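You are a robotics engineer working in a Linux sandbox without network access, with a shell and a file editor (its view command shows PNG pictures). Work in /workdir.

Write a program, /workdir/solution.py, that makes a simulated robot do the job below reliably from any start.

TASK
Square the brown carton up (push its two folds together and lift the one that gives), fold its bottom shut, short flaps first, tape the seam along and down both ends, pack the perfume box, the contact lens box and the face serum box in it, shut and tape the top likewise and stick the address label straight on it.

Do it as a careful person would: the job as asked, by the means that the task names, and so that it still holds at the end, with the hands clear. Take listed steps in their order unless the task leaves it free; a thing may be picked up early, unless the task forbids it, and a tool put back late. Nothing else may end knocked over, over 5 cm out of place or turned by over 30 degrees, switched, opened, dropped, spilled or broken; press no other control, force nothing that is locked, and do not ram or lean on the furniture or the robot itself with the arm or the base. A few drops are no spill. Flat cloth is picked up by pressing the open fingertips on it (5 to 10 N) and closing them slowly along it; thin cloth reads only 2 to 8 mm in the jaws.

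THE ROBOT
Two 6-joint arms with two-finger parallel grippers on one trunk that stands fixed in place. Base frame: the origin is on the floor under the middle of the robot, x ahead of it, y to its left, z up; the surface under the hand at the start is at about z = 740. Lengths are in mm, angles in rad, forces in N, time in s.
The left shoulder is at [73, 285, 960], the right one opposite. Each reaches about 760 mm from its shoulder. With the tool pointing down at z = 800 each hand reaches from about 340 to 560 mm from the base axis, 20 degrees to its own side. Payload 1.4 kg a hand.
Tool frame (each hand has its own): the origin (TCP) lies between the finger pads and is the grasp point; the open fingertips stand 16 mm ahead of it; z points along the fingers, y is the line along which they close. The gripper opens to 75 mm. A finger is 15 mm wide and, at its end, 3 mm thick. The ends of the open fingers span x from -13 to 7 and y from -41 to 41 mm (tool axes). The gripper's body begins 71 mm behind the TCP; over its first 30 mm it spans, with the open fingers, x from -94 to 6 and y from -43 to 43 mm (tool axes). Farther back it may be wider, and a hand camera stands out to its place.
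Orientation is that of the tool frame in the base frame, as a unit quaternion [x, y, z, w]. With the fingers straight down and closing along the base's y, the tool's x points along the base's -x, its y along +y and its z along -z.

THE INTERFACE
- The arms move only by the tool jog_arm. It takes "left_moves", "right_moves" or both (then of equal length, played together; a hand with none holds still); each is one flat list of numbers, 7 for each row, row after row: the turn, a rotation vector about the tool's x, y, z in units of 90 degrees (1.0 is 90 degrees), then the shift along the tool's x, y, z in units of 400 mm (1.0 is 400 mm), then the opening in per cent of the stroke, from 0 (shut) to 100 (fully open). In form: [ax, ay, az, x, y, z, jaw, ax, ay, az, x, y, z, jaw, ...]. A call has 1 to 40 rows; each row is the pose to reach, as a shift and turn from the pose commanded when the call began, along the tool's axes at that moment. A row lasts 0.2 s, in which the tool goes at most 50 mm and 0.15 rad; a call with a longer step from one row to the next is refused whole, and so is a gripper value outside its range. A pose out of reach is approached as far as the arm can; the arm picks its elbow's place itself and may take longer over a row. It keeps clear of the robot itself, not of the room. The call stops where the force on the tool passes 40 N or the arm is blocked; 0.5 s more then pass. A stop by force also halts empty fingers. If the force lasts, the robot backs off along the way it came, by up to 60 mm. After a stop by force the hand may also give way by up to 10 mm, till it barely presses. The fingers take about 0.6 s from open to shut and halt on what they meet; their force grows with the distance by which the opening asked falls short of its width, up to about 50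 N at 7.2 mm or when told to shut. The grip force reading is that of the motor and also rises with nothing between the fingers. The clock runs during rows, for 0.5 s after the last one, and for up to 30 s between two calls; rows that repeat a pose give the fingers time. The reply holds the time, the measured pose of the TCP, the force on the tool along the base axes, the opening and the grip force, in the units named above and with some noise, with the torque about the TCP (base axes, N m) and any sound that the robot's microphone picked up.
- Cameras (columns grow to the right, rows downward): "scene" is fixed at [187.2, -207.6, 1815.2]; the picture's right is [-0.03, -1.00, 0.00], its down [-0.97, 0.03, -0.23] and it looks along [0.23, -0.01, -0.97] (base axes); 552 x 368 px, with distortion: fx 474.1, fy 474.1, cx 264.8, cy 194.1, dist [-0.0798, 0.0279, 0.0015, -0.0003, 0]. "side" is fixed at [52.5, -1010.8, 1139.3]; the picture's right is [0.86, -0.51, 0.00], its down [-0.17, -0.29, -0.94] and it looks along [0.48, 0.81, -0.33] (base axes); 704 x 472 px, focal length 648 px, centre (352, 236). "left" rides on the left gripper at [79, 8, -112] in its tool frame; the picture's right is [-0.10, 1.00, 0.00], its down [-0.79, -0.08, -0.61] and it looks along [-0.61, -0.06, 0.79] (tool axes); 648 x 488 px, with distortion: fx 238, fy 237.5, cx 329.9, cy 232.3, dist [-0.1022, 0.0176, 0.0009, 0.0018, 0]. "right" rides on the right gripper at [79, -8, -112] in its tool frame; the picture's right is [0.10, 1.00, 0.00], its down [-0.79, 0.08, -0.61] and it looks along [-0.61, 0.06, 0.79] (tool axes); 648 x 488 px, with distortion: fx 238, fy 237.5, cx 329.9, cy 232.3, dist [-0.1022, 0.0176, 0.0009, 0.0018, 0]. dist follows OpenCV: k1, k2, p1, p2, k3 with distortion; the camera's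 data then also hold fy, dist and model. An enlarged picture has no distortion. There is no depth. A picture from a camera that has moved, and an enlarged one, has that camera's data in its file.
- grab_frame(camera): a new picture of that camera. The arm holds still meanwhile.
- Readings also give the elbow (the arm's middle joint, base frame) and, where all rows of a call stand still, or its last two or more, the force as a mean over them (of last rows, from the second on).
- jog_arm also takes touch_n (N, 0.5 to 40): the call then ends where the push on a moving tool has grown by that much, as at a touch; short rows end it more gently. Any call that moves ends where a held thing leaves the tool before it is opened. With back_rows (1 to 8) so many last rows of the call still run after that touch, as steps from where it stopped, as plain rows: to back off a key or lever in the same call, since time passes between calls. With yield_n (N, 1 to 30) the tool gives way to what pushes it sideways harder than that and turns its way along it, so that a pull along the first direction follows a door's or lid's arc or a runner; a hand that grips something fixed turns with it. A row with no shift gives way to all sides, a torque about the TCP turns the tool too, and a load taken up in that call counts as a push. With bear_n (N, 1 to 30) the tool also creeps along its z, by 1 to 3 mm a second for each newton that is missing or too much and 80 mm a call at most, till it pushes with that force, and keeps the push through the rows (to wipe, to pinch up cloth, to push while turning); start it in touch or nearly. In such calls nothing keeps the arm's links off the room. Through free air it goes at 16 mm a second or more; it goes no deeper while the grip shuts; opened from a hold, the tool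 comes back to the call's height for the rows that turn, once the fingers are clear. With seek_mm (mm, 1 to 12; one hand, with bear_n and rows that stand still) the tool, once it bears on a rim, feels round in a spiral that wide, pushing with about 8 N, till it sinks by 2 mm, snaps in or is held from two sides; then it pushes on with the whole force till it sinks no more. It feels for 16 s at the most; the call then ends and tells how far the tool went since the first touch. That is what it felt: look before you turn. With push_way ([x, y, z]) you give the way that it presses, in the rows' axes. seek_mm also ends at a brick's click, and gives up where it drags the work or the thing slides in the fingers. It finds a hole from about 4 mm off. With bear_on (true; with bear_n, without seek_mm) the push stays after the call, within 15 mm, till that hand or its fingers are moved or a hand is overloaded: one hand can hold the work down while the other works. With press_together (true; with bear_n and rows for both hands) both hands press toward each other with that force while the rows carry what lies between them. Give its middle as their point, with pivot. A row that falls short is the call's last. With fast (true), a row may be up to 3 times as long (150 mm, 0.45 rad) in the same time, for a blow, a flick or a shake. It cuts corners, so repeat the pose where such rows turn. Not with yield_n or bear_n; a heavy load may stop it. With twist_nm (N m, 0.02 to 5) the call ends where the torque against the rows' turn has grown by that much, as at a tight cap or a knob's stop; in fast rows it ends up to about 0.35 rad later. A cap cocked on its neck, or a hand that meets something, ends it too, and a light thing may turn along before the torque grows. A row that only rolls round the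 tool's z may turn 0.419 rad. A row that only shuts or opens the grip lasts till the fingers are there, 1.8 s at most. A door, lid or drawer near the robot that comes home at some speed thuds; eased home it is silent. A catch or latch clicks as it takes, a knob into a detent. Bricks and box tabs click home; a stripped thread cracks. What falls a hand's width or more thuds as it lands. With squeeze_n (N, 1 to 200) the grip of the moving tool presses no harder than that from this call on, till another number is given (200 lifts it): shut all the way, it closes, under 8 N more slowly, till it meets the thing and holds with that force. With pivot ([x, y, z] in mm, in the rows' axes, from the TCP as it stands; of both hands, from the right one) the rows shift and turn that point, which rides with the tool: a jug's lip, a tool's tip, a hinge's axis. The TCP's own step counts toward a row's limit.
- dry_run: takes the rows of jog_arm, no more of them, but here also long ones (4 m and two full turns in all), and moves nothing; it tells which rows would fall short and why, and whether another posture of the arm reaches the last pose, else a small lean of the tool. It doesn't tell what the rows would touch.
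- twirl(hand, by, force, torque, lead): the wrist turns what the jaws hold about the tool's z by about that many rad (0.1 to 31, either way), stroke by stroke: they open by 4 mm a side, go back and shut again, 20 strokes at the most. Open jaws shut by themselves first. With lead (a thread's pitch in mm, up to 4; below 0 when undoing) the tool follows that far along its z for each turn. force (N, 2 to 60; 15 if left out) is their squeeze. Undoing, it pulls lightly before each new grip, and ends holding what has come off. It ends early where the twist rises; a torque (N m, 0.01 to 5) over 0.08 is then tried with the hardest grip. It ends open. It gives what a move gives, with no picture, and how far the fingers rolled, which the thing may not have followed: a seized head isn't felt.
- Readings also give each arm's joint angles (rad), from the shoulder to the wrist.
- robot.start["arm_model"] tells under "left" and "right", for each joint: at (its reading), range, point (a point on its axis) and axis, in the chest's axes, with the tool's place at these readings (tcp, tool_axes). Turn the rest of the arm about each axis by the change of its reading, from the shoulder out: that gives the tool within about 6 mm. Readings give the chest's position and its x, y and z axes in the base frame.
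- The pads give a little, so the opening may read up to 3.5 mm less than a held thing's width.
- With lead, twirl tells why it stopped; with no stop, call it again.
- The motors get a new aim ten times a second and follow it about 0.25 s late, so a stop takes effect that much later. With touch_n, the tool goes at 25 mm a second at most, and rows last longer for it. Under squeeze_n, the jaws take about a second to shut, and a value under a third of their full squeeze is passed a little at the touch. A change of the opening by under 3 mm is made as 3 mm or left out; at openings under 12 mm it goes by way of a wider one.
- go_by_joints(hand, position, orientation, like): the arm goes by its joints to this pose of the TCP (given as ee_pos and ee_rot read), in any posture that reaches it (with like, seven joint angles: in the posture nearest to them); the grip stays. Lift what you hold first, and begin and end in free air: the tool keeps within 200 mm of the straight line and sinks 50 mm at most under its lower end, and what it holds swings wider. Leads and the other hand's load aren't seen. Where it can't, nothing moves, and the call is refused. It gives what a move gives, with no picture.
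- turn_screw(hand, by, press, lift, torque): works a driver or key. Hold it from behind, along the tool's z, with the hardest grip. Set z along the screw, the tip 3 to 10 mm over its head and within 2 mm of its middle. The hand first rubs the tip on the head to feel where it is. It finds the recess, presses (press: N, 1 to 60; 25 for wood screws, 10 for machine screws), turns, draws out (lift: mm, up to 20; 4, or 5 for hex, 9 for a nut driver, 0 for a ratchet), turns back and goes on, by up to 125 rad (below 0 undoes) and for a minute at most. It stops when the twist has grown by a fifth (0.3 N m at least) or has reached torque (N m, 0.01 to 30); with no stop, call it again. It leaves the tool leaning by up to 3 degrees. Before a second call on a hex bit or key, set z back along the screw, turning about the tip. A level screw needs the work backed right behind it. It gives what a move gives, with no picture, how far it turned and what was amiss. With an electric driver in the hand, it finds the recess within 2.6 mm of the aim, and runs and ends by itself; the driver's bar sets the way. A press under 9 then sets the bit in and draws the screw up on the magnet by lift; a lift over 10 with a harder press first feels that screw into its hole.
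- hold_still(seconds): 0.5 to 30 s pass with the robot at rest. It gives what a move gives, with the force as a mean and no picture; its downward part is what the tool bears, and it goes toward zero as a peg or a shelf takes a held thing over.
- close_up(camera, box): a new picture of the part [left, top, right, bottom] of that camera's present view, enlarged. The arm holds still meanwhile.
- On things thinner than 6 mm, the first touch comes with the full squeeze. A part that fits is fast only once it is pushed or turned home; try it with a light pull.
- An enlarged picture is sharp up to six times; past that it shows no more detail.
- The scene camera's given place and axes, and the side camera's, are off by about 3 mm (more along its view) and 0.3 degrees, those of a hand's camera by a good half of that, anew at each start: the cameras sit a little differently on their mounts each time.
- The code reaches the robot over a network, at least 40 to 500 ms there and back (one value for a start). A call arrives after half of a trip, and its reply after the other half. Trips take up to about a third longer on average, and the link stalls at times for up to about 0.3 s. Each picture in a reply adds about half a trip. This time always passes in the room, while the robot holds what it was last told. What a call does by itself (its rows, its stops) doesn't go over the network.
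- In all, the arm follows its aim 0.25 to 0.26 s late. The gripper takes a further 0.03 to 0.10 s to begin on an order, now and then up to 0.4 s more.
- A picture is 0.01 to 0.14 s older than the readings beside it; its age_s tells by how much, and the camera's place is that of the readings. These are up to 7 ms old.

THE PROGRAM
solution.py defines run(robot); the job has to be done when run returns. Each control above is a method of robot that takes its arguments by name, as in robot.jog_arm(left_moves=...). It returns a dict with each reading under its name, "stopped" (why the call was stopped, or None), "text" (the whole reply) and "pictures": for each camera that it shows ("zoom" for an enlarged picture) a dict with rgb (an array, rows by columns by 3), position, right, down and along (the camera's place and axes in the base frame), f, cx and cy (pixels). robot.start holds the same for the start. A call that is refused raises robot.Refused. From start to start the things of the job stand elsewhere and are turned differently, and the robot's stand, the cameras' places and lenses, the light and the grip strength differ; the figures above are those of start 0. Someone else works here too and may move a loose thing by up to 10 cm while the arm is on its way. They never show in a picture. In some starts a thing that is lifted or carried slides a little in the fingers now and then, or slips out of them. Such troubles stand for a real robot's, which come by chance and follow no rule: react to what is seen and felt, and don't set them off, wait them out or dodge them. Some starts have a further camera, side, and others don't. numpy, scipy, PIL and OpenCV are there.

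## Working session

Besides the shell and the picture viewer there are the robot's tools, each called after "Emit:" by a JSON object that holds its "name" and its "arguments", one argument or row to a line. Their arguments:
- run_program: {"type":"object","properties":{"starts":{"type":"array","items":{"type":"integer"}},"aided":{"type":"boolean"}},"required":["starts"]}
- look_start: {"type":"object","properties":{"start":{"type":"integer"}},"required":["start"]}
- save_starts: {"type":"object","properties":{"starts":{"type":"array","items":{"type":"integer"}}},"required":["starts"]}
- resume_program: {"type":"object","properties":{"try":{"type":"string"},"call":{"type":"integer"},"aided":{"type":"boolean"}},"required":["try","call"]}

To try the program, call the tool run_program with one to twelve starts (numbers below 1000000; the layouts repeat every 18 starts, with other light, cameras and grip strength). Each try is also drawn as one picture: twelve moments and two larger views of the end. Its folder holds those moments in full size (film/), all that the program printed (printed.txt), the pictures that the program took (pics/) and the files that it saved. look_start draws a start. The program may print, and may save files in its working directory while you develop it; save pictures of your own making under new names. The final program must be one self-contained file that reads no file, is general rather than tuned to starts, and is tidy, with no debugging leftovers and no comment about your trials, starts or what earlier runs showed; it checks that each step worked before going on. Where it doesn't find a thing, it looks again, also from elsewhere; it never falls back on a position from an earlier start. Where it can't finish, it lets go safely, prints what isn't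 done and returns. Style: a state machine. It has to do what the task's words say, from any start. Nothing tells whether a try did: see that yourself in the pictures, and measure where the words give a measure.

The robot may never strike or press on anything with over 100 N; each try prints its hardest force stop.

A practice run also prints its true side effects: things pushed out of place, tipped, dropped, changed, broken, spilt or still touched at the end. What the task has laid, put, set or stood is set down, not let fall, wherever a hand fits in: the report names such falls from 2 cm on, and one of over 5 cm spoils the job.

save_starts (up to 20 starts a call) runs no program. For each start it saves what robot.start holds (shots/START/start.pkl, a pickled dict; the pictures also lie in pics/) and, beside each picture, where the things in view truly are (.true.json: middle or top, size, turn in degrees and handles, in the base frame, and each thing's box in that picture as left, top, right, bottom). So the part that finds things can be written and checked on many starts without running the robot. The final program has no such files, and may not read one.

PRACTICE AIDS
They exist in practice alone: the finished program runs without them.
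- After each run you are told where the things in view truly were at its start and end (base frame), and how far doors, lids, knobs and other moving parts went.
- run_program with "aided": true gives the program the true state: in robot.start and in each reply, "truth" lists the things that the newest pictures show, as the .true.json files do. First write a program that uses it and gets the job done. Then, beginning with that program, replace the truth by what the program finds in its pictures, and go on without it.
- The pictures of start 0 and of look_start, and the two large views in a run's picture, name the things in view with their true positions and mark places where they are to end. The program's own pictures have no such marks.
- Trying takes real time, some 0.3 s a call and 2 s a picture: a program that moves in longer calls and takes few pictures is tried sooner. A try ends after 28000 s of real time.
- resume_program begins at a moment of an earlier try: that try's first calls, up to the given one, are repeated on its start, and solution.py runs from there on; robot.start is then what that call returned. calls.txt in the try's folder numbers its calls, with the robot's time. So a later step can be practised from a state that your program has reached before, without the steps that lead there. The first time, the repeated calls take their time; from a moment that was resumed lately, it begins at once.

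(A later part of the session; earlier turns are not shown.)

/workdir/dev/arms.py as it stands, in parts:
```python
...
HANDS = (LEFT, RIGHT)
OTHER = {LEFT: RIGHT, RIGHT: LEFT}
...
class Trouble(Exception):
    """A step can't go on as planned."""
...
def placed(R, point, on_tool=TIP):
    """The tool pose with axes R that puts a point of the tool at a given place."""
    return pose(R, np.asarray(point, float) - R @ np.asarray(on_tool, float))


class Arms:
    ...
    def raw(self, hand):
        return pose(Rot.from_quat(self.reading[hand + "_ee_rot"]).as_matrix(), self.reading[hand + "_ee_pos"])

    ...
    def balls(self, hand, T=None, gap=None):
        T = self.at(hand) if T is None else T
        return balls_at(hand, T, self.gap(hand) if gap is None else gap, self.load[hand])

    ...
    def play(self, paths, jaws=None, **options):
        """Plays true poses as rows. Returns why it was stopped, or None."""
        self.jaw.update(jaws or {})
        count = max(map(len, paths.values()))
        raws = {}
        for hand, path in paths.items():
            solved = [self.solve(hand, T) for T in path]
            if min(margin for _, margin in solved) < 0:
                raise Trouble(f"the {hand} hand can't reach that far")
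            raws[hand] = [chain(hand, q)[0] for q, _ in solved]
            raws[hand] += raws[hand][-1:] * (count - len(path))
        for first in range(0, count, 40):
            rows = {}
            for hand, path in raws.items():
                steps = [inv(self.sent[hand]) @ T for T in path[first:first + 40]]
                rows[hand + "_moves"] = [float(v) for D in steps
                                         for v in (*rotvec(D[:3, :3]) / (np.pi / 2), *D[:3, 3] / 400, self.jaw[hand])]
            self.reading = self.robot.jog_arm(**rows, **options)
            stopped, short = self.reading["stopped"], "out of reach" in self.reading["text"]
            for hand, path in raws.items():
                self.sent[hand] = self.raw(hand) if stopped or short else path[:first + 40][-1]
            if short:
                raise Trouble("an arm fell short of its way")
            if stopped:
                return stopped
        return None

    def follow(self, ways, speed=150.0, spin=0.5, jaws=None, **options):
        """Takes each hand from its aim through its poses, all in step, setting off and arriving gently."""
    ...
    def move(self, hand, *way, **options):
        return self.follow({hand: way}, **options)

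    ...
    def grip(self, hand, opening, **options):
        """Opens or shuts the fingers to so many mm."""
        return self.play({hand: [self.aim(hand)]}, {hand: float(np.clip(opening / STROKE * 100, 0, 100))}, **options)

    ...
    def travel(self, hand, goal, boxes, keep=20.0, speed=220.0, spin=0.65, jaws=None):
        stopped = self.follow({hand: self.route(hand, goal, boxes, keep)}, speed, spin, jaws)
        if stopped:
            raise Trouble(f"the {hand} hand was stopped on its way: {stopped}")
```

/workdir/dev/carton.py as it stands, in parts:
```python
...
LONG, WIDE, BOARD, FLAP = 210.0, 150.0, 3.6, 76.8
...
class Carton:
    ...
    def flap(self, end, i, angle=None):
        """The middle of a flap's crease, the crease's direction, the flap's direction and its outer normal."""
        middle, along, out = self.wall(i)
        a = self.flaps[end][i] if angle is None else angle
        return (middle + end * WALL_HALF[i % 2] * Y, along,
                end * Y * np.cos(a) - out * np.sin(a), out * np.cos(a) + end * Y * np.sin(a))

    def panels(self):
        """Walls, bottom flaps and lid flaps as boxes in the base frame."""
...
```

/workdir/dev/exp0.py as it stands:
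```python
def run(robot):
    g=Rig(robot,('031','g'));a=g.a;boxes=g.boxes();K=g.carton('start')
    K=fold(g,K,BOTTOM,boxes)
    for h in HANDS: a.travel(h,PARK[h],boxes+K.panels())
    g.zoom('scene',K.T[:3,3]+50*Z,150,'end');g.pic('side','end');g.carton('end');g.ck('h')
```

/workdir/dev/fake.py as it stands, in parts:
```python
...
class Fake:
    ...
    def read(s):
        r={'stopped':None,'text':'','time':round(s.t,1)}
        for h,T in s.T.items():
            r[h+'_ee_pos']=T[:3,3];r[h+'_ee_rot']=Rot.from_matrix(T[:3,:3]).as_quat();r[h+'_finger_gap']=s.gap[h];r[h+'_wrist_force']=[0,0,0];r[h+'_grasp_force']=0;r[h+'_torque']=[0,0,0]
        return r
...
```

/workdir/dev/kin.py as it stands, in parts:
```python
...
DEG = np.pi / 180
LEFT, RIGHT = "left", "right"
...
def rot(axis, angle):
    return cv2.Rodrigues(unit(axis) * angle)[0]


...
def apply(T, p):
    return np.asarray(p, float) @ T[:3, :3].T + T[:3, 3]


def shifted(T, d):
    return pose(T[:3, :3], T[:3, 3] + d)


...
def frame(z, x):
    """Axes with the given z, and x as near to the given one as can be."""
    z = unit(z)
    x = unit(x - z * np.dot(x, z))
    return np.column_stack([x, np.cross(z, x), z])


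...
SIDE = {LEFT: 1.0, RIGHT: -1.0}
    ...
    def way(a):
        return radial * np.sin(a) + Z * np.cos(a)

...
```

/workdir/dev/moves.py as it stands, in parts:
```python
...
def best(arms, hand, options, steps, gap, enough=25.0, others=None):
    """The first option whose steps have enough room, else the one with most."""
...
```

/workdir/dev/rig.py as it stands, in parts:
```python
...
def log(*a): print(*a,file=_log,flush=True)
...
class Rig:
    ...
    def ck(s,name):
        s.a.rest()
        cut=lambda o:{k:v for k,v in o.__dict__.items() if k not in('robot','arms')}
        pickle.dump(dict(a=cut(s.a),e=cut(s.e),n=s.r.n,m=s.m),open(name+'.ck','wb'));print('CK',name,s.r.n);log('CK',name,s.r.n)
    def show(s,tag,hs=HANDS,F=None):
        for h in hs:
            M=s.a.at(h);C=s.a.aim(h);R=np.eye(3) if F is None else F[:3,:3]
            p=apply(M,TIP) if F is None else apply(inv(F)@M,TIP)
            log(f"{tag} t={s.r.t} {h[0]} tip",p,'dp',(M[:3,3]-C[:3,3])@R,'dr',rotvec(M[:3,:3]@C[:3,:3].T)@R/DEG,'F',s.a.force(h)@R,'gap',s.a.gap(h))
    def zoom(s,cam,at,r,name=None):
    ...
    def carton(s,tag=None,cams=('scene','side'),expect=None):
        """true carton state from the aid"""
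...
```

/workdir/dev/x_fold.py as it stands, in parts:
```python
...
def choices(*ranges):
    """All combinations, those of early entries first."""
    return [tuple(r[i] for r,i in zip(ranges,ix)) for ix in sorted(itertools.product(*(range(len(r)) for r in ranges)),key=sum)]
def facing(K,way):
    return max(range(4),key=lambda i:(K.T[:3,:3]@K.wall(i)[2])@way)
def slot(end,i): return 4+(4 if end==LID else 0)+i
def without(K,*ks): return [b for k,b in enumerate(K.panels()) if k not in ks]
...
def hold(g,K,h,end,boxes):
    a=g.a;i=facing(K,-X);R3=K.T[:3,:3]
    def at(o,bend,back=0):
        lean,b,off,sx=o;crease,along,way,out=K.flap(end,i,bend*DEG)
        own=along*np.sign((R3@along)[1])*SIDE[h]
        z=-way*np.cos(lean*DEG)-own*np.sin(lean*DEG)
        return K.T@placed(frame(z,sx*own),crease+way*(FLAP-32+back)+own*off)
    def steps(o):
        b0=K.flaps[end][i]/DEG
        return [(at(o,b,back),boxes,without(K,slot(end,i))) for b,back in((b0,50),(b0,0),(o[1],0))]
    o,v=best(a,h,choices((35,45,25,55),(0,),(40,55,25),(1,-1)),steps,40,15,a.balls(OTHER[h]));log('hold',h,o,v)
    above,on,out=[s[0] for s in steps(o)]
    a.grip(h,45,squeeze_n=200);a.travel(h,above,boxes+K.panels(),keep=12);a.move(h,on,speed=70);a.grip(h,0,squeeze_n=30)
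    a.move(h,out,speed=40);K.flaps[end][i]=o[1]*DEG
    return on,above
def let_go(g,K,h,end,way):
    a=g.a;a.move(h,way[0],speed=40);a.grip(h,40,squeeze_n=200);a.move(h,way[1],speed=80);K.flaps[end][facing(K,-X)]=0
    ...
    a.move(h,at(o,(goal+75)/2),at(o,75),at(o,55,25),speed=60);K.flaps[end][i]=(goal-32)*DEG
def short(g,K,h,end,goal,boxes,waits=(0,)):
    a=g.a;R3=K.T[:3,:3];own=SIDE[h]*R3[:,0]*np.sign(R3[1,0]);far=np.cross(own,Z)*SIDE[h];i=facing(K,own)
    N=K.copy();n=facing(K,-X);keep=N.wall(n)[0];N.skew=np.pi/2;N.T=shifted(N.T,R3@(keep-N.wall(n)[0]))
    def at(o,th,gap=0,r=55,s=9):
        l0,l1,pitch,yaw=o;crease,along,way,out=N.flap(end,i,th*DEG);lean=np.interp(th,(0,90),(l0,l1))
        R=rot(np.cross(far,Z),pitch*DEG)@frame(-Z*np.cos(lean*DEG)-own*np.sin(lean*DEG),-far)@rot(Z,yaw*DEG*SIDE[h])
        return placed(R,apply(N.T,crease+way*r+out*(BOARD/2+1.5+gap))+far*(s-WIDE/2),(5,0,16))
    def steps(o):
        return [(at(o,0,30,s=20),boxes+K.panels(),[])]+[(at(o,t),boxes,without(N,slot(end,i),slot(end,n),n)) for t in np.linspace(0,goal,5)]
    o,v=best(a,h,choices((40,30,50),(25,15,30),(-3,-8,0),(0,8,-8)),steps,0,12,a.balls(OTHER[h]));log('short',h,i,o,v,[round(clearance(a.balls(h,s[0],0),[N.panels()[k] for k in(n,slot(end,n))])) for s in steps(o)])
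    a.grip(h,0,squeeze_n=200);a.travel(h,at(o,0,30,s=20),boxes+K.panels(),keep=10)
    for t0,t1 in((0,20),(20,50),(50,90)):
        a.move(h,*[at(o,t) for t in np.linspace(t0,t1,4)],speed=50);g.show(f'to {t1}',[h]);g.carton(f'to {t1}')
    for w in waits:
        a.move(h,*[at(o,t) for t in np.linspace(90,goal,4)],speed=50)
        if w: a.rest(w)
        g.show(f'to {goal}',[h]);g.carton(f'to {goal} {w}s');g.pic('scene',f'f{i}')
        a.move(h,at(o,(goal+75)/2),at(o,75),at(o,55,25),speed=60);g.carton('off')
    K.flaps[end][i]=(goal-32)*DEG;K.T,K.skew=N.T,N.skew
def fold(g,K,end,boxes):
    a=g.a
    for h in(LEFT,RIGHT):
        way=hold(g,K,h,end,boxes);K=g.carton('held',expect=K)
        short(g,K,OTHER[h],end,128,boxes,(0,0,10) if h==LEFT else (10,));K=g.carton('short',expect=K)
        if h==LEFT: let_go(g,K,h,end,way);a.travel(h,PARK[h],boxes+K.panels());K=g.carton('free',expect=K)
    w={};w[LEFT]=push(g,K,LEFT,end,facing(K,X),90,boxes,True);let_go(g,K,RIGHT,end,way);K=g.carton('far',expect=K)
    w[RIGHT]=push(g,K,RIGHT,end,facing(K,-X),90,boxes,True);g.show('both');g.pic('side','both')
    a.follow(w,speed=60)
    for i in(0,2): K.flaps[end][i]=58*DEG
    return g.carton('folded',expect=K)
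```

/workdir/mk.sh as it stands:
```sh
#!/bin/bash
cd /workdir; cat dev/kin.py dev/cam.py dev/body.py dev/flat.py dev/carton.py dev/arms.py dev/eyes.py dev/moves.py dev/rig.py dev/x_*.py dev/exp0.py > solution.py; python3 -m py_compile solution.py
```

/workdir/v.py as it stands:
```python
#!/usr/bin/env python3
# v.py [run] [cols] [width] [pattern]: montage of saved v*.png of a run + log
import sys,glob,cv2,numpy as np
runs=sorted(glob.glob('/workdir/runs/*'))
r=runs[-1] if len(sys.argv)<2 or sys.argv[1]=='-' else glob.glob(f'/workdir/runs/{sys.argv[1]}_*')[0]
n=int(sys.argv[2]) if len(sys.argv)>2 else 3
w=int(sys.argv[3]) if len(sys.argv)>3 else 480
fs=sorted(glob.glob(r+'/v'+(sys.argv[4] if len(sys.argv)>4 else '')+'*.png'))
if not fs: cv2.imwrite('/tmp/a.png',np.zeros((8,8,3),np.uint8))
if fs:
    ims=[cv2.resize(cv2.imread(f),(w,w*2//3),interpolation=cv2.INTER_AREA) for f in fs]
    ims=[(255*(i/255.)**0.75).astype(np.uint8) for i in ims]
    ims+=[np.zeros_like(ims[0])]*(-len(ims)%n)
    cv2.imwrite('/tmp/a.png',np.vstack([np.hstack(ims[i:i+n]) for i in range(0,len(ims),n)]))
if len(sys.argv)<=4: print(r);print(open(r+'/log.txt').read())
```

```bash
cd /workdir
python3 - <<'E'
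s=open('dev/arms.py').read()
s=s.replace("""            for hand, path in raws.items():
                self.sent[hand] = self.raw(hand) if stopped or short else path[:first + 40][-1]
""","""            for hand, path in raws.items():
                self.sent[hand] = self.raw(hand) if short else path[:first + 40][-1]
            if stopped:
                self.sent = {h: self.raw(h) for h in HANDS}
""")
open('dev/arms.py','w').write(s)
s=open('dev/x_fold.py').read()
s=s.replace("""    return on,above
""","""    return on,above,lambda b:at(o,b)
""")
s=s.replace("choices((35,45,25,55),(0,),(40,55,25),(1,-1))","choices((35,45,25,55),(-5,),(40,55,25),(1,-1))")
s=s.replace("def short(g,K","""def splay(g,K,h,end,boxes,held,goal=-28):
    a=g.a;R3=K.T[:3,:3];own=SIDE[h]*R3[:,0]*np.sign(R3[1,0]);far=np.cross(own,Z)*SIDE[h];i=facing(K,X);b0=K.flaps[end][i]/DEG
    def at(o,th,gap=0,r=55):
        lean,pitch,yaw,off=o;crease,along,way,out=K.flap(end,i,th*DEG)
        R=rot(np.cross(far,Z),pitch*DEG)@frame(-Z*np.cos(lean*DEG)-own*np.sin(lean*DEG),own)@rot(Z,yaw*DEG*SIDE[h])
        return placed(R,apply(K.T,crease+way*r-out*(BOARD/2+2+gap))+own*off,(-1.5,0,16))
    def steps(o):
        return [(at(o,b0,30,95),boxes+K.panels(),[])]+[(at(o,t,gap),boxes,without(K,slot(end,i))) for t,gap in((b0,20),(b0,0),(goal,0))]
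    o,v=best(a,h,choices((20,10,30),(25,35,15),(0,20,-20,40,-40),(20,0,35)),steps,0,12,a.balls(OTHER[h]));log('splay',h,i,o,v)
    a.grip(h,0,squeeze_n=200);a.travel(h,at(o,b0,30,95),boxes+K.panels(),keep=10);a.move(h,at(o,b0,15),at(o,b0),speed=60)
    a.follow({h:[at(o,t) for t in np.linspace(b0,goal,4)],OTHER[h]:[held(t) for t in np.linspace(-5,goal+5,4)]},speed=40);g.show('splay');g.carton('splay')
    a.follow({h:[at(o,-10),at(o,0,15),at(o,b0,30,95)],OTHER[h]:[held(-10),held(-5)]},speed=60)
def short(g,K""")
s=s.replace("K=g.carton('held',expect=K)","K=g.carton('held',expect=K)\n        if h==LEFT: splay(g,K,RIGHT,end,boxes,way[2]);K=g.carton('splayed',expect=K)\n       ")
s=s.replace("a.move(h,*[at(o,t) for t in np.linspace(t0,t1,4)],speed=50);g.show(f'to {t1}',[h]);g.carton(f'to {t1}')","a.move(h,*[at(o,t) for t in np.linspace(t0,t1,4)],speed=50);g.show(f'to {t1}',[h]);M=g.carton(f'to {t1}')\n        if M.flaps[end][i]<(t1-35)*DEG and not hasattr(g,'fake'): g.zoom('scene',M.T[:3,3]+90*Z,150,'jam');raise Trouble('jam')")
open('dev/x_fold.py','w').write(s)
E
./mk.sh; python3 dev/fake.py
```

```text
hold left (35, -5, 40, 1) 15
splay right 2 (20, 25, -20, 20) 12
short right 1 (30, 15, 0, 0) 12 [44, 15, 13, 11, 9, 8]
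hold right (35, -5, 40, 1) 15
short left 3 (40, 15, -3, 0) 12 [44, 16, 13, 11, 9, 9]
push left 2 (45, 0, 0, 20) 12
push right 0 (45, 0, 0, 35) 12

cpu 0.9 sim 128
```

Emit:
{"name": "resume_program", "arguments": {
  "try": "031_start8",
  "call": 194,
  "aided": true
}}

```text
start 8: the program crashed; ended at 228 s after 27 calls; force stops 0; side effects: lp carton right bottom is still touched; lp carton front bottom is still touched; picture: runs/035_start8/film.png
truly, at the start (base frame, mm): brown carton middle [340.0, -108.0, 742.0], turned -79.0 degrees; perfume box middle [357.0, 194.0, 758.0], turned 119.0 degrees; brown carton inside top [296.0, -117.0, 818.0], turned -79.0 degrees; contact lens box middle [272.0, 184.0, 753.0], turned 95.0 degrees; face serum box middle [526.0, 264.0, 757.0], turned -100.0 degrees; address label middle [535.0, 101.0, 815.0], turned -118.0 degrees; brown carton left wall middle [334.0, -79.0, 748.0], turned to 2.0 degrees (shut 90.0, open 0.0); brown carton left bottom flap middle [251.0, -96.0, 748.0], turned to 0.0 degrees (shut 90.0, open 0.0); brown carton front bottom flap middle [253.0, -126.0, 742.0], turned to 0.0 degrees (shut 90.0, open 0.0); brown carton left top flap middle [417.0, -62.0, 748.0], turned to 0.0 degrees (shut 90.0, open 0.0); brown carton back wall middle [370.0, -255.0, 751.0], turned to 178.0 degrees (shut 90.0, open 0.0); brown carton front top flap middle [427.0, -91.0, 742.0], turned to 0.0 degrees (shut 90.0, open 0.0); brown carton back bottom flap middle [283.0, -273.0, 751.0], turned to 0.0 degrees (shut 90.0, open 0.0); brown carton right wall middle [376.0, -285.0, 744.0], turned to 2.0 degrees (shut 90.0, open 0.0); brown carton right bottom flap middle [293.0, -302.0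, 744.0], turned to -0.0 degrees (shut 90.0, open 0.0); brown carton back top flap middle [457.0, -238.0, 751.0], turned to 0.0 degrees (shut 90.0, open 0.0)
truly, at the end (base frame, mm): brown carton middle [286.0, -122.0, 866.0], turned -86.0 degrees; perfume box middle [357.0, 194.0, 758.0], turned 119.0 degrees; brown carton inside top [363.0, -116.0, 911.0], turned -86.0 degrees; contact lens box middle [272.0, 184.0, 753.0], turned 95.0 degrees; face serum box middle [526.0, 264.0, 757.0], turned -100.0 degrees; address label middle [535.0, 101.0, 815.0], turned -118.0 degrees; brown carton front bottom flap middle [283.0, -122.0, 955.0], turned to -4.9 degrees (shut 90.0, open 0.0); brown carton right bottom flap middle [367.0, -203.0, 951.0], turned to 3.2 degrees (shut 90.0, open 0.0); brown carton left bottom flap middle [352.0, 8.0, 951.0], turned to 0.0 degrees (shut 90.0, open 0.0); brown carton right wall middle [368.0, -205.0, 866.0], turned to 103.7 degrees (shut 90.0, open 0.0); brown carton left wall middle [352.0, 8.0, 866.0], turned to 103.7 degrees (shut 90.0, open 0.0); brown carton back bottom flap middle [430.0, -76.0, 955.0], turned to 5.0 degrees (shut 90.0, open 0.0); brown carton back wall middle [433.0, -75.0, 866.0], turned to 76.3 degrees (shut 90.0, open 0.0); brown carton right top flap middle [368.0, -205.0, 782.0], turned to -0.0 degrees (shut 90.0, open 0.0); brown carton front top flap middle [286.0, -122.0, 778.0], turned to -0.1 degrees (shut 90.0, open 0.0); brown carton left top flap middle [352.0, 8.0, 782.0], turned to 0.0 degrees (shut 90.0, open 0.0)
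truly, parts that move: brown carton left wall turns from 90 (shut) to 0 (open) degrees: 2 at the start, 2 to 103.7 on the way, 103.7 at the end; brown carton left bottom flap turns from 90 (shut) to 0 (open) degrees: 0 at the start, 0 to 0 on the way, 0 at the end; brown carton front bottom flap turns from 90 (shut) to 0 (open) degrees: 0 at the start, -22.9 to 0.9 on the way, -4.9 at the end; brown carton left top flap turns from 90 (shut) to 0 (open) degrees: 0 at the start, 0 to 0 on the way, 0 at the end; brown carton back wall turns from 90 (shut) to 0 (open) degrees: 178 at the start, 76.3 to 178 on the way, 76.3 at the end; brown carton front top flap turns from 90 (shut) to 0 (open) degrees: 0 at the start, -0.7 to 0 on the way, -0.1 at the end; brown carton back bottom flap turns from 90 (shut) to 0 (open) degrees: 0 at the start, -1.2 to 5 on the way, 5 at the end; brown carton right wall turns from 90 (shut) to 0 (open) degrees: 2 at the start, 2 to 103.7 on the way, 103.7 at the end
Traceback (most recent call last):
  File "solution.py", line 1013, in run
    K=fold(g,K,BOTTOM,boxes)
  File "solution.py", line 1004, in fold
    short(g,K,OTHER[h],end,128,boxes,(0,0,10) if h==LEFT else (10,));K=g.carton('short',expect=K)
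    ~~~~~^^^^^^^^^^^^^^^^^^^^^^^^^^^^^^^^^^^^^^^^^^^^^^^^^^^^^^^^^^^
  File "solution.py", line 991, in short
    if M.flaps[end][i]<(t1-35)*DEG and not hasattr(g,'fake'): g.zoom('scene',M.T[:3,3]+90*Z,150,'jam');raise Trouble('jam')
                                                                                                       ^^^^^^^^^^^^^^^^^^^^
<run_path>.Trouble: jam
```

```bash
cd /workdir && ./v.py - 4 400
```

```text
/workdir/runs/035_start8
start t=0 at [ 366.5 -139.5  866.3] x [   7 -100    0] y [   0    0 -100] skew 79 B [ 1 -1  4  0] L [-1  0  1  0] e1 lb bt lt
hold left (35, -5, 40, 1) 15
held t=206.6 at [ 362.2 -138.5  868.1] x [   7 -100    0] y [   2    0 -100] skew 79 B [-3 -1  4  0] L [-1  0  1  0] e0 lt
splay right 2 (20, 25, -20, 20) 12
splay t=215.9 l tip [275.1 -89.7 958.7] dp [4.5 1.2 0.7] dr [-0.  -0.4  1.8] F [ 4.9 -5.1  0.9] gap 2.8
splay t=215.9 r tip [ 449.6 -166.4  967.5] dp [-9.8  1.3 -2.5] dr [ 0.5  2.2 -0.3] F [-7.7 -0.6 -1. ] gap 0.0
splay t=215.9 at [ 370.1 -135.2  867.5] x [  10 -100    1] y [   0   -1 -100] skew 78 B [-23  -1  -1   0] L [-1  0  1  0] e1 rt
splayed t=218.7 at [ 364.  -139.6  867.7] x [   6 -100    0] y [  -1    0 -100] skew 79 B [-6 -1  4  0] L [-1  0  1  0] e1 lt
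short right 1 (30, 15, 0, 0) 12 [44, 16, 14, 12, 9, 8]
to 20 t=225.5 r tip [ 313.  -230.9  963.9] dp [  2.3 -10.4  -3.2] dr [-2.8 -0.9  1.1] F [ 5.8 -6.4  4.3] gap 0.0
to 20 t=225.5 at [ 364.3 -119.3  866.3] x [   7 -100    0] y [   0    0 -100] skew 90 B [-5  2  4  0] L [-1  0  1  0] e1 lt
to 50 t=227.3 r tip [ 312.7 -223.8  946.2] dp [  3.5 -26.2  -5.6] dr [-7.5 -2.2  2.6] F [  3.8 -11.5   6.9] gap 0.0
to 50 t=227.3 at [359.7 -98.7 866.3] x [   7 -100    0] y [   0    0 -100] skew 104 B [-5  3  5  0] L [0 0 1 0] e1 lt
```

View /tmp/a.png

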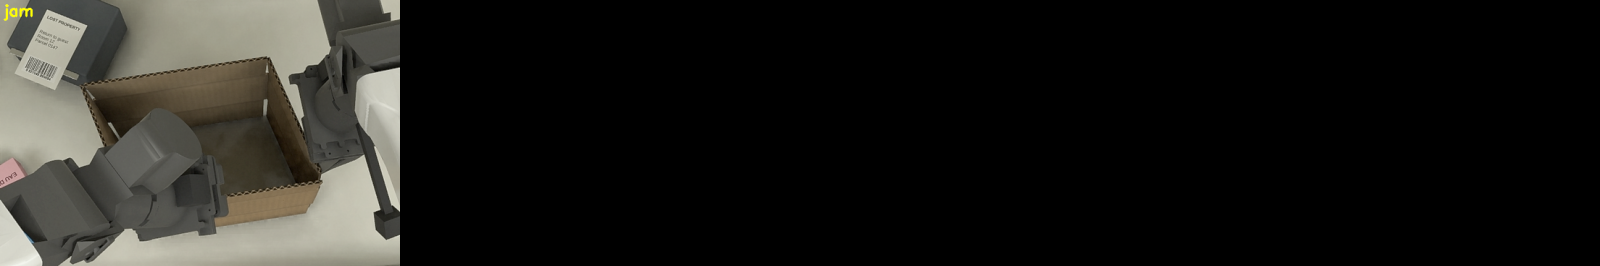

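```bash
cd /workdir && python3 - <<'E'
s=open('dev/x_fold.py').read()
s=s.replace("""    a.follow({h:[at(o,t) for t in np.linspace(b0,goal,4)],OTHER[h]:[held(t) for t in np.linspace(-5,goal+5,4)]},speed=40);g.show('splay');g.carton('splay')
    a.follow({h:[at(o,-10),at(o,0,15),at(o,b0,30,95)],OTHER[h]:[held(-10),held(-5)]},speed=60)
""","""    for d in(15,30,45,60,45,30,15):
        a.move(h,shifted(at(o,b0),d*far-d*d/300*Z),speed=40);g.show(f'splay {d}',[h]);M=g.carton('   ')
    a.move(h,at(o,0,15),at(o,b0,30,95),speed=60)
""")
s=s.replace("for t0,t1 in((0,20),(20,50),(50,90)):","for t0,t1 in((0,15),(15,30),(30,50),(50,70),(70,90)):").replace("(t1-35)","(t1-55)")
open('dev/x_fold.py','w').write(s)
E
./mk.sh; python3 dev/fake.py | tail -3
```

```text
push right 0 (45, 0, 0, 35) 12

cpu 0.9 sim 136
```

Emit:
{"name": "resume_program", "arguments": {
  "try": "031_start8",
  "call": 194,
  "aided": true
}}

```text
start 8: the program ran to its end; ended at 355 s after 153 calls; force stops 1, the hardest at 42 N; side effects: none; picture: runs/036_start8/film.png
truly, at the start (base frame, mm): brown carton middle [340.0, -108.0, 742.0], turned -79.0 degrees; perfume box middle [357.0, 194.0, 758.0], turned 119.0 degrees; brown carton inside top [296.0, -117.0, 818.0], turned -79.0 degrees; contact lens box middle [272.0, 184.0, 753.0], turned 95.0 degrees; face serum box middle [526.0, 264.0, 757.0], turned -100.0 degrees; address label middle [535.0, 101.0, 815.0], turned -118.0 degrees; brown carton left wall middle [334.0, -79.0, 748.0], turned to 2.0 degrees (shut 90.0, open 0.0); brown carton left bottom flap middle [251.0, -96.0, 748.0], turned to 0.0 degrees (shut 90.0, open 0.0); brown carton front bottom flap middle [253.0, -126.0, 742.0], turned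 to 0.0 degrees (shut 90.0, open 0.0); brown carton left top flap middle [417.0, -62.0, 748.0], turned to 0.0 degrees (shut 90.0, open 0.0); brown carton back wall middle [370.0, -255.0, 751.0], turned to 178.0 degrees (shut 90.0, open 0.0); brown carton front top flap middle [427.0, -91.0, 742.0], turned to 0.0 degrees (shut 90.0, open 0.0); brown carton back bottom flap middle [283.0, -273.0, 751.0], turned to 0.0 degrees (shut 90.0, open 0.0); brown carton right wall middle [376.0, -285.0, 744.0], turned to 2.0 degrees (shut 90.0, open 0.0); brown carton right bottom flap middle [293.0, -302.0, 744.0], turned to -0.0 degrees (shut 90.0, open 0.0); brown carton back top flap middle [457.0, -238.0, 751.0], turned to 0.0 degrees (shut 90.0, open 0.0)
truly, at the end (base frame, mm): brown carton middle [271.0, -149.0, 866.0], turned -64.0 degrees; perfume box middle [357.0, 194.0, 758.0], turned 119.0 degrees; brown carton inside top [341.0, -116.0, 911.0], turned -64.0 degrees; contact lens box middle [272.0, 184.0, 753.0], turned 95.0 degrees; face serum box middle [526.0, 264.0, 757.0], turned -100.0 degrees; address label middle [535.0, 101.0, 815.0], turned -118.0 degrees; red tape gun middle [456.0, -495.0, 769.0], turned 22.0 degrees; brown carton right wall middle [388.0, -215.0, 866.0], turned to 87.7 degrees (shut 90.0, open 0.0); brown carton right bottom flap middle [374.0, -181.0, 924.0], turned to 73.3 degrees (shut 90.0, open 0.0); brown carton front bottom flap middle [272.0, -149.0, 955.0], turned to 1.5 degrees (shut 90.0, open 0.0); brown carton right top flap middle [388.0, -215.0, 782.0], turned to -0.0 degrees (shut 90.0, open 0.0); brown carton front top flap middle [272.0, -149.0, 778.0], turned to 1.3 degrees (shut 90.0, open 0.0)
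truly, parts that move: brown carton left wall turns from 90 (shut) to 0 (open) degrees: 2 at the start, 2 to 92.6 on the way, 87.8 at the end; brown carton left bottom flap turns from 90 (shut) to 0 (open) degrees: 0 at the start, 0 to 124.1 on the way, 74.3 at the end; brown carton front bottom flap turns from 90 (shut) to 0 (open) degrees: 0 at the start, -9.8 to 10.5 on the way, 1.5 at the end; brown carton left top flap turns from 90 (shut) to 0 (open) degrees: 0 at the start, 0 to 0 on the way, 0 at the end; brown carton back wall turns from 90 (shut) to 0 (open) degrees: 178 at the start, 87.4 to 178 on the way, 92.2 at the end; brown carton front top flap turns from 90 (shut) to 0 (open) degrees: 0 at the start, -0.8 to 11.9 on the way, 1.3 at the end; brown carton back bottom flap turns from 90 (shut) to 0 (open) degrees: 0 at the start, -11.7 to 10.5 on the way, 1.4 at the end; brown carton right wall turns from 90 (shut) to 0 (open) degrees: 2 at the start, 2 to 92.6 on the way, 87.7 at the end
CK h 347
```

```bash
cd /workdir && ./v.py - 4 400
```

```text
/workdir/runs/036_start8
start t=0 at [ 366.5 -139.5  866.3] x [   7 -100    0] y [   0    0 -100] skew 79 B [ 1 -1  4  0] L [-1  0  1  0] e1 lb bt lt
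hold left (35, -5, 40, 1) 15
held t=206.6 at [ 362.6 -139.1  867.7] x [   7 -100    0] y [   1    0 -100] skew 79 B [-3 -1  4  0] L [0 0 1 0] e1 lt
splay right 2 (20, 25, -20, 20) 12
splay 15 t=215.4 r tip [ 440.7 -169.   970.8] dp [-5.1 -0.4 -1.1] dr [ 0.3  1.1 -0.2] F [-6.3 -0.2 -2.5] gap 0.0
    t=215.4 at [ 366.  -137.3  866.8] x [   8 -100    0] y [   0    0 -100] skew 79 B [-5 -1  3  0] L [0 0 1 0] e1 lt
splay 30 t=216.8 r tip [ 452.1 -167.3  967.5] dp [-8.4  0.3 -2.1] dr [ 0.2  2.1 -0.2] F [-8.5 -1.3 -2.1] gap 0.0
    t=216.8 at [ 372.6 -136.   867.2] x [  10 -100    0] y [  -1    0 -100] skew 78 B [-6 -1  0  0] L [0 0 2 0] e1 lt
splay 45 t=218.2 r tip [ 464.1 -166.1  963.7] dp [-11.2   0.5  -2. ] dr [ 0.3  2.8 -0.3] F [-7.5  0.3 -2.6] gap 0.0
    t=218.2 at [ 377.4 -135.5  867.6] x [ 11 -99   0] y [  -1   -1 -100] skew 78 B [-8 -1 -8  0] L [0 0 3 0] e1 lt
splay 60 t=219.5 r tip [ 474.8 -164.6  957.9] dp [-15.3   0.8  -2.6] dr [ 0.4  3.5 -0.3] F [-12.2  -0.4   0.7] gap 0.0
    t=219.5 at [ 384.7 -134.6  868.3] x [ 14 -99   0] y [  -2   -1 -100] skew 77 B [-10  -1 -12   0] L [0 0 6 0] e1 lt
splay 45 t=220.9 r tip [ 462.5 -166.1  961. ] dp [-12.6   0.4  -4.7] dr [ 0.2  3.3 -0. ] F [2.8 1.2 2.2] gap 0.0
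    t=220.9 at [ 380.3 -135.2  868.7] x [ 12 -99   0] y [   0    0 -100] skew 77 B [-7 -1 -5  0] L [0 0 1 0] e1 lt
splay 30 t=222.2 r tip [ 454.2 -167.4  966.4] dp [-6.3  0.2 -3.2] dr [0.  2.1 0.1] F [4.4 0.4 1.7] gap 0.0
    t=222.2 at [ 377.6 -136.6  871.1] x [ 10 -99   0] y [   4    0 -100] skew 77 B [-4 -1 -3  0] L [0 0 1 0] e1 lt
splay 15 t=223.6 r tip [ 444.1 -169.1  971.5] dp [-1.7 -0.4 -0.4] dr [-0.1  0.8  0.3] F [4.8 1.3 2.3] gap 0.0
    t=223.6 at [ 369.9 -137.5  868.9] x [   9 -100    0] y [   3    1 -100] skew 77 B [-4 -1 -2  0] L [0 0 1 0] e1 lt
splayed t=226.0 at [ 369.5 -137.8  869.2] x [   8 -100    0] y [   3    1 -100] skew 77 B [-4 -1 -2  0] L [0 0 1 0] e1 lt
short right 1 (30, 15, 0, 0) 12 [43, 14, 12, 11, 9, 9]
to 15 t=232.6 r tip [ 315.2 -227.1  968. ] dp [ 1.1 -4.2 -1.5] dr [-1.4 -0.3  0.4] F [ 5.1 -4.   3.5] gap 0.0
to 15 t=232.6 at [ 369.1 -120.6  869.4] x [   8 -100   -1] y [   3    1 -100] skew 91 B [-3 10 -2  0] L [0 0 1 0] e1 lt
to 30 t=234.0 r tip [ 313.6 -214.9  964.3] dp [ 0.6 -5.6 -0.6] dr [-1.3 -0.5  0.9] F [ 4.6 -4.5  4.7] gap 0.0
to 30 t=234.0 at [ 368.4 -117.9  869. ] x [   9 -100    0] y [   3    0 -100] skew 92 B [-3 22 -2  0] L [0 0 1 0] e1 lt
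to 50 t=235.4 r tip [ 311.6 -198.9  953.5] dp [-0.5 -5.1 -0.1] dr [-1.  -0.3  0.5] F [ 5.  -3.6  4.6] gap 0.0
to 50 t=235.4 at [ 368.1 -117.6  869.1] x [   8 -100    0] y [   4    0 -100] skew 92 B [-3 44 -2  0] L [0 0 1 0] e1 lt
to 70 t=236.8 r tip [ 310.8 -187.8  939.3] dp [-0.9 -4.6  1.6] dr [-0.7 -0.3  0.4] F [ 2.5 -4.1  5.6] gap 0.0
to 70 t=236.8 at [ 368.  -117.2  869. ] x [   9 -100    0] y [   4    0 -100] skew 93 B [-3 64 -2  0] L [0 0 1 0] e1 lt
to 90 t=238.1 r tip [ 310.6 -182.2  921.5] dp [-1.3 -3.5  2.3] dr [-0.9  0.1  0.3] F [ 0.9 -4.2  5. ] gap 0.0
to 90 t=238.1 at [ 367.9 -117.5  868.9] x [   8 -100    0] y [   3    0 -100] skew 92 B [-3 85 -2  0] L [0 0 1 0] e1 lt
to 128 t=240.1 r tip [ 313.1 -185.2  888. ] dp [-0.7  2.5  3.3] dr [ 0.7  0.3 -0.6] F [-1.7  1.2  4. ] gap 0.0
to 128 0s t=240.1 at [ 368.1 -123.2  869. ] x [   8 -100    0] y [   3    0 -100] skew 88 B [ -3 122  -2   0] L [0 0 1 0] e1 lt
off t=243.1 at [ 367.6 -125.4  868.8] x [   8 -100    0] y [   3    0 -100] skew 87 B [-3 65 -2  0] L [0 0 1 0] e1 lt
to 128 t=246.3 r tip [ 312.4 -185.8  888.2] dp [-1.4  1.8  3.5] dr [ 0.8  0.4 -0.4] F [-4.7  0.8  1.2] gap 0.0
to 128 0s t=246.3 at [ 367.5 -125.1  868.8] x [   8 -100    0] y [   3    0 -100] skew 87 B [ -3 122  -2   0] L [0 0 1 0] e1 lt
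off t=249.3 at [ 367.1 -125.4  868.8] x [   8 -100    0] y [   3    0 -100] skew 87 B [-3 68 -2  0] L [0 0 1 0] e1 lt
to 128 t=263.1 r tip [ 312.4 -185.5  887.5] dp [-1.4  2.2  2.8] dr [ 0.7  0.3 -0.5] F [-0.7  1.   3.6] gap 0.0
to 128 10s t=263.1 at [ 367.1 -125.5  868.8] x [   8 -100    0] y [   3    0 -100] skew 87 B [ -3 122  -2   0] L [0 0 1 0] e0 lt
off t=266.1 at [ 367.  -125.6  868.8] x [   7 -100    0] y [   3    0 -100] skew 87 B [-3 73 -2  0] L [0 0 1 0] e1 lt
short t=266.1 at [ 367.  -125.6  868.8] x [   7 -100    0] y [   3    0 -100] skew 87 B [-3 73 -2  0] L [0 0 1 0] e1 lt
free t=276.0 at [ 363.2 -127.8  866.3] x [   7 -100    0] y [   0    0 -100] skew 87 B [ 0 73 -2  0] L [0 0 1 0] e1 lt
hold right (35, -5, 40, 1) 15
held t=286.7 at [ 359.  -128.1  867.3] x [   7 -100    0] y [   1    0 -100] skew 87 B [-3 73 -2  0] L [0 0 1 0] e1 lt
short left 3 (40, 15, -3, 0) 12 [43, 14, 12, 11, 9, 9]
to 15 t=293.6 l tip [289.1 -30.  966.2] dp [-1.1  3.  -1.5] dr [ 0.6  0.2 -0.3] F [-5.1  7.7 -0.5] gap 0.0
to 15 t=293.6 at [ 358.5 -128.5  867.4] x [   7 -100    0] y [   1    0 -100] skew 87 B [-3 73 -2  9] L [0 0 1 0] e1 bt
to 30 t=294.9 l tip [288.4 -40.6 961.6] dp [-2.7  5.9 -1.2] dr [ 1.2  0.4 -0.4] F [-3.3  6.5  2.5] gap 0.0
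to 30 t=294.9 at [ 358.5 -128.4  867.3] x [   7 -100    0] y [   1    0 -100] skew 87 B [-3 73 -2 21] L [0 0 1 0] e1 lt
to 50 t=296.3 l tip [288.6 -57.1 951.4] dp [-3.7  4.7 -0.2] dr [ 0.8  0.5 -0.3] F [-3.9  8.1  2.1] gap 0.0
to 50 t=296.3 at [ 358.6 -128.4  867.3] x [   7 -100    0] y [   1    0 -100] skew 87 B [-3 73 -2 43] L [0 0 1 0] e1 lt
to 70 t=297.7 l tip [288.8 -68.3 936.2] dp [-4.3  4.1  0.5] dr [ 0.5  0.6 -0.5] F [-6.   6.8  1.3] gap 0.0
to 70 t=297.7 at [ 358.5 -128.5  867.2] x [   7 -100    0] y [   1    0 -100] skew 87 B [-4 73 -2 66] L [0 0 1 0] e1 lt
to 90 t=299.0 l tip [289.4 -72.9 919.7] dp [-4.1  4.   2.6] dr [ 0.5  1.3 -0.5] F [-3.7  7.8  2.1] gap 0.0
to 90 t=299.0 at [ 358.9 -127.8  867.2] x [   7 -100    0] y [   1    0 -100] skew 87 B [-4 73 -2 86] L [0 0 1 0] e1 lt
to 128 t=311.6 l tip [293.4 -72.9 885.1] dp [-0.1 -5.2  2.5] dr [-1.2  0.3  0.1] F [ 2.1 -4.   2.4] gap 0.0
to 128 10s t=311.6 at [ 358.8 -128.3  866.9] x [   7 -100    0] y [   1    0 -100] skew 87 B [ -4  73  -2 124] L [1 0 1 0] e1 lt
off t=314.6 at [ 358.6 -126.3  867. ] x [   7 -100    0] y [   1    0 -100] skew 88 B [-4 73 -2 74] L [1 0 1 0] e1 lt
short t=314.6 at [ 358.6 -126.3  867. ] x [   7 -100    0] y [   1    0 -100] skew 88 B [-4 73 -2 74] L [1 0 1 0] e1 lt
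push left 2 (35, 10, 0, 20) 12
to 45 t=322.9 l tip [ 422.6 -103.7  969.9] dp [25.2  0.4 12.5] dr [-0.4 -6.8  1.1] F [ 9.4 -0.2  8.4] gap 0.0
to 45 t=322.9 at [ 341.1 -127.6  865.8] x [   6 -100    0] y [   1    0 -100] skew 90 B [ 0 74 10 74] L [11  0  1  0] e1 lt
to 90 t=325.0 l tip [ 428.3 -114.9  960.9] dp [46.4 -8.8 40.8] dr [ -3.9 -13.2   2.5] F [ 6.8 10.6 23.1] gap 0.0
to 90 t=325.0 at [ 339.9 -127.7  865.9] x [   6 -100    0] y [   1    0 -100] skew 90 B [ 0 74 10 74] L [12  0  0  0] e1 lt
far t=330.1 at [ 327.7 -132.8  866. ] x [   6 -100    0] y [   0    0 -100] skew 90 B [ 1 74 10 75] L [ 6  0 -9  0] e1 
push right 0 (35, 10, 20, 20) 12
to 45 t=336.0 r tip [ 264.7 -156.8  954.5] dp [-24.7  -0.8  -1.6] dr [ 0.7  6.4 -0.3] F [-10.   -1.2  10.7] gap 0.0
to 45 t=336.0 at [ 335.6 -132.5  866.3] x [   6 -100    0] y [   0    0 -100] skew 90 B [10 74 10 75] L [-1  0 -3  0] e1 lt
   TEXT[332] stopped in row 4 (right hand): the force on the tool passed its limit at 42 N (the readings are from after the stop); the commanded pose is now the measured one
to 90 t=337.7 r tip [ 268.  -155.7  948. ] dp [0. 0. 0.] dr [0. 0. 0.] F [-0.6 -0.6  1.1] gap 0.0
to 90 t=337.7 at [ 353.4 -134.   866.3] x [ 14 -99   0] y [   0    0 -100] skew 88 B [ 2 74  2 74] L [0 0 0 0] e1 lt
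both t=339.0 l tip [ 452.9 -127.   979.3] dp [-0.6 -0.   0.1] dr [ 0.1  0.1 -0.1] F [-0.5  3.3  2.3] gap 0.0
both t=339.0 r tip [ 270.4 -155.6  947. ] dp [2.3 0.1 2. ] dr [-0.2 -0.4 -0.1] F [-2.4 -1.6  6.3] gap 0.0
folded t=342.2 at [ 335.1 -125.6  867.3] x [ 36 -93   0] y [  -1    0 -100] skew 90 B [ 4 74  9 74] L [ 1  0 -2  0] e1 lt
end t=352.9 at [ 341.7 -118.7  866.3] x [ 43 -90   0] y [   0    0 -100] skew 88 B [ 2 73  9 74] L [ 1  0 -2  0] e1 bb lb bt lt
CK h 347
```

```bash
cd /workdir
python3 - <<'E'
s=open('dev/x_fold.py').read()
s=s.replace("""    for d in(15,30,45,60,45,30,15):
        a.move(h,shifted(at(o,b0),d*far-d*d/300*Z),speed=40);g.show(f'splay {d}',[h]);M=g.carton('   ')
    a.move(h,at(o,0,15),at(o,b0,30,95),speed=60)
""","""    P=[shifted(at(o,b0),d*far-d*d/400*Z) for d in(20,40,55,70)]
    a.follow({h:P,OTHER[h]:[held(t) for t in(-8,-11,-14,-17)]},speed=50);g.carton('splay')
    a.follow({h:P[2::-1]+[at(o,0,15),at(o,b0,30,95)],OTHER[h]:[held(t) for t in(-14,-11,-8,-5)]},speed=70)
""")
s=s.replace("((0,15),(15,30),(30,50),(50,70),(70,90))","((0,45),(45,90))").replace("(t1-55)","(t1-35)")
s=s.replace("lean=np.interp(th,(0,90),(l0,l1))","lean=np.interp(th,(0,90,150),(l0,l1,4));s=np.interp(th,(0,60,120),(s,s,20))")
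s=s.replace("short(g,K,OTHER[h],end,128,boxes,(0,0,10) if h==LEFT else (10,))","short(g,K,OTHER[h],end,150,boxes,(1,10,20) if h==LEFT else (30,))")
s=s.replace("a.move(h,*[at(o,t) for t in np.linspace(90,goal,4)],speed=50)","a.move(h,*[at(o,t) for t in np.linspace(90,goal,6)],speed=50)")
s=s.replace("a.move(h,at(o,(goal+75)/2),at(o,75),at(o,55,25),speed=60);g.carton('off')","a.move(h,at(o,130),at(o,110),at(o,90),at(o,70),speed=60);g.carton('off')")
s=s.replace("K.flaps[end][i]=(goal-32)*DEG;K.T","a.move(h,at(o,55,25));K.flaps[end][i]=90*DEG;K.T")
s=s.replace("    w={};w[LEFT]","    g.m['way']=way[:2];g.ck('s')\n    w={};w[LEFT]")
open('dev/x_fold.py','w').write(s)
E
./mk.sh; python3 dev/fake.py
```

```text
hold left (35, -5, 40, 1) 15
splay right 2 (20, 25, -20, 20) 12
short right 1 (30, 25, 0, 8) 9.322179717719326 [44, 15, 13, 13, 17, 3]
hold right (35, -5, 40, 1) 15
short left 3 (40, 25, 0, 8) 9.357789567963675 [44, 15, 12, 13, 17, 3]
push left 2 (45, 0, 0, 20) 12
push right 0 (45, 0, 0, 35) 12

cpu 2.0 sim 170
```

Emit:
{"name": "resume_program", "arguments": {
  "try": "031_start8",
  "call": 194,
  "aided": true
}}

```text
start 8: the program ran to its end; ended at 387 s after 122 calls; force stops 0; side effects: none; picture: runs/037_start8/film.png
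truly, at the start (base frame, mm): brown carton middle [340.0, -108.0, 742.0], turned -79.0 degrees; perfume box middle [357.0, 194.0, 758.0], turned 119.0 degrees; brown carton inside top [296.0, -117.0, 818.0], turned -79.0 degrees; contact lens box middle [272.0, 184.0, 753.0], turned 95.0 degrees; face serum box middle [526.0, 264.0, 757.0], turned -100.0 degrees; address label middle [535.0, 101.0, 815.0], turned -118.0 degrees; brown carton left wall middle [334.0, -79.0, 748.0], turned to 2.0 degrees (shut 90.0, open 0.0); brown carton left bottom flap middle [251.0, -96.0, 748.0], turned to 0.0 degrees (shut 90.0, open 0.0); brown carton front bottom flap middle [253.0, -126.0, 742.0], turned to 0.0 degrees (shut 90.0, open 0.0); brown carton left top flap middle [417.0, -62.0, 748.0], turned to 0.0 degrees (shut 90.0, open 0.0); brown carton back wall middle [370.0, -255.0, 751.0], turned to 178.0 degrees (shut 90.0, open 0.0); brown carton front top flap middle [427.0, -91.0, 742.0], turned to 0.0 degrees (shut 90.0, open 0.0); brown carton back bottom flap middle [283.0, -273.0, 751.0], turned to 0.0 degrees (shut 90.0, open 0.0); brown carton right wall middle [376.0, -285.0, 744.0], turned to 2.0 degrees (shut 90.0, open 0.0); brown carton right bottom flap middle [293.0, -302.0, 744.0], turned to -0.0 degrees (shut 90.0, open 0.0); brown carton back top flap middle [457.0, -238.0, 751.0], turned to 0.0 degrees (shut 90.0, open 0.0)
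truly, at the end (base frame, mm): brown carton middle [290.0, -168.0, 866.0], turned -69.0 degrees; perfume box middle [357.0, 194.0, 758.0], turned 119.0 degrees; brown carton inside top [362.0, -141.0, 911.0], turned -69.0 degrees; contact lens box middle [272.0, 184.0, 753.0], turned 95.0 degrees; face serum box middle [526.0, 264.0, 757.0], turned -100.0 degrees; address label middle [535.0, 101.0, 815.0], turned -118.0 degrees; red tape gun middle [456.0, -495.0, 769.0], turned 22.0 degrees; brown carton right wall middle [401.0, -243.0, 866.0], turned to 88.1 degrees (shut 90.0, open 0.0); brown carton right bottom flap middle [388.0, -207.0, 915.0], turned to 86.8 degrees (shut 90.0, open 0.0); brown carton front bottom flap middle [298.0, -165.0, 954.0], turned to 12.8 degrees (shut 90.0, open 0.0); brown carton right top flap middle [400.0, -243.0, 782.0], turned to 0.0 degrees (shut 90.0, open 0.0); brown carton front top flap middle [290.0, -169.0, 778.0], turned to -0.4 degrees (shut 90.0, open 0.0); brown carton back bottom flap middle [424.0, -122.0, 954.0], turned to 17.4 degrees (shut 90.0, open 0.0)
truly, parts that move: brown carton left wall turns from 90 (shut) to 0 (open) degrees: 2 at the start, 2 to 90.3 on the way, 88.1 at the end; brown carton left bottom flap turns from 90 (shut) to 0 (open) degrees: 0 at the start, 0 to 141 on the way, 85.6 at the end; brown carton front bottom flap turns from 90 (shut) to 0 (open) degrees: 0 at the start, -22.6 to 30 on the way, 12.8 at the end; brown carton left top flap turns from 90 (shut) to 0 (open) degrees: 0 at the start, 0 to 0 on the way, 0 at the end; brown carton back wall turns from 90 (shut) to 0 (open) degrees: 178 at the start, 89.7 to 178 on the way, 91.9 at the end; brown carton front top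 flap turns from 90 (shut) to 0 (open) degrees: 0 at the start, -3.8 to 7.4 on the way, -0.4 at the end; brown carton back bottom flap turns from 90 (shut) to 0 (open) degrees: 0 at the start, -15.2 to 36.4 on the way, 17.4 at the end; brown carton right wall turns from 90 (shut) to 0 (open) degrees: 2 at the start, 2 to 90.3 on the way, 88.1 at the end
CK s 280
CK h 316
```

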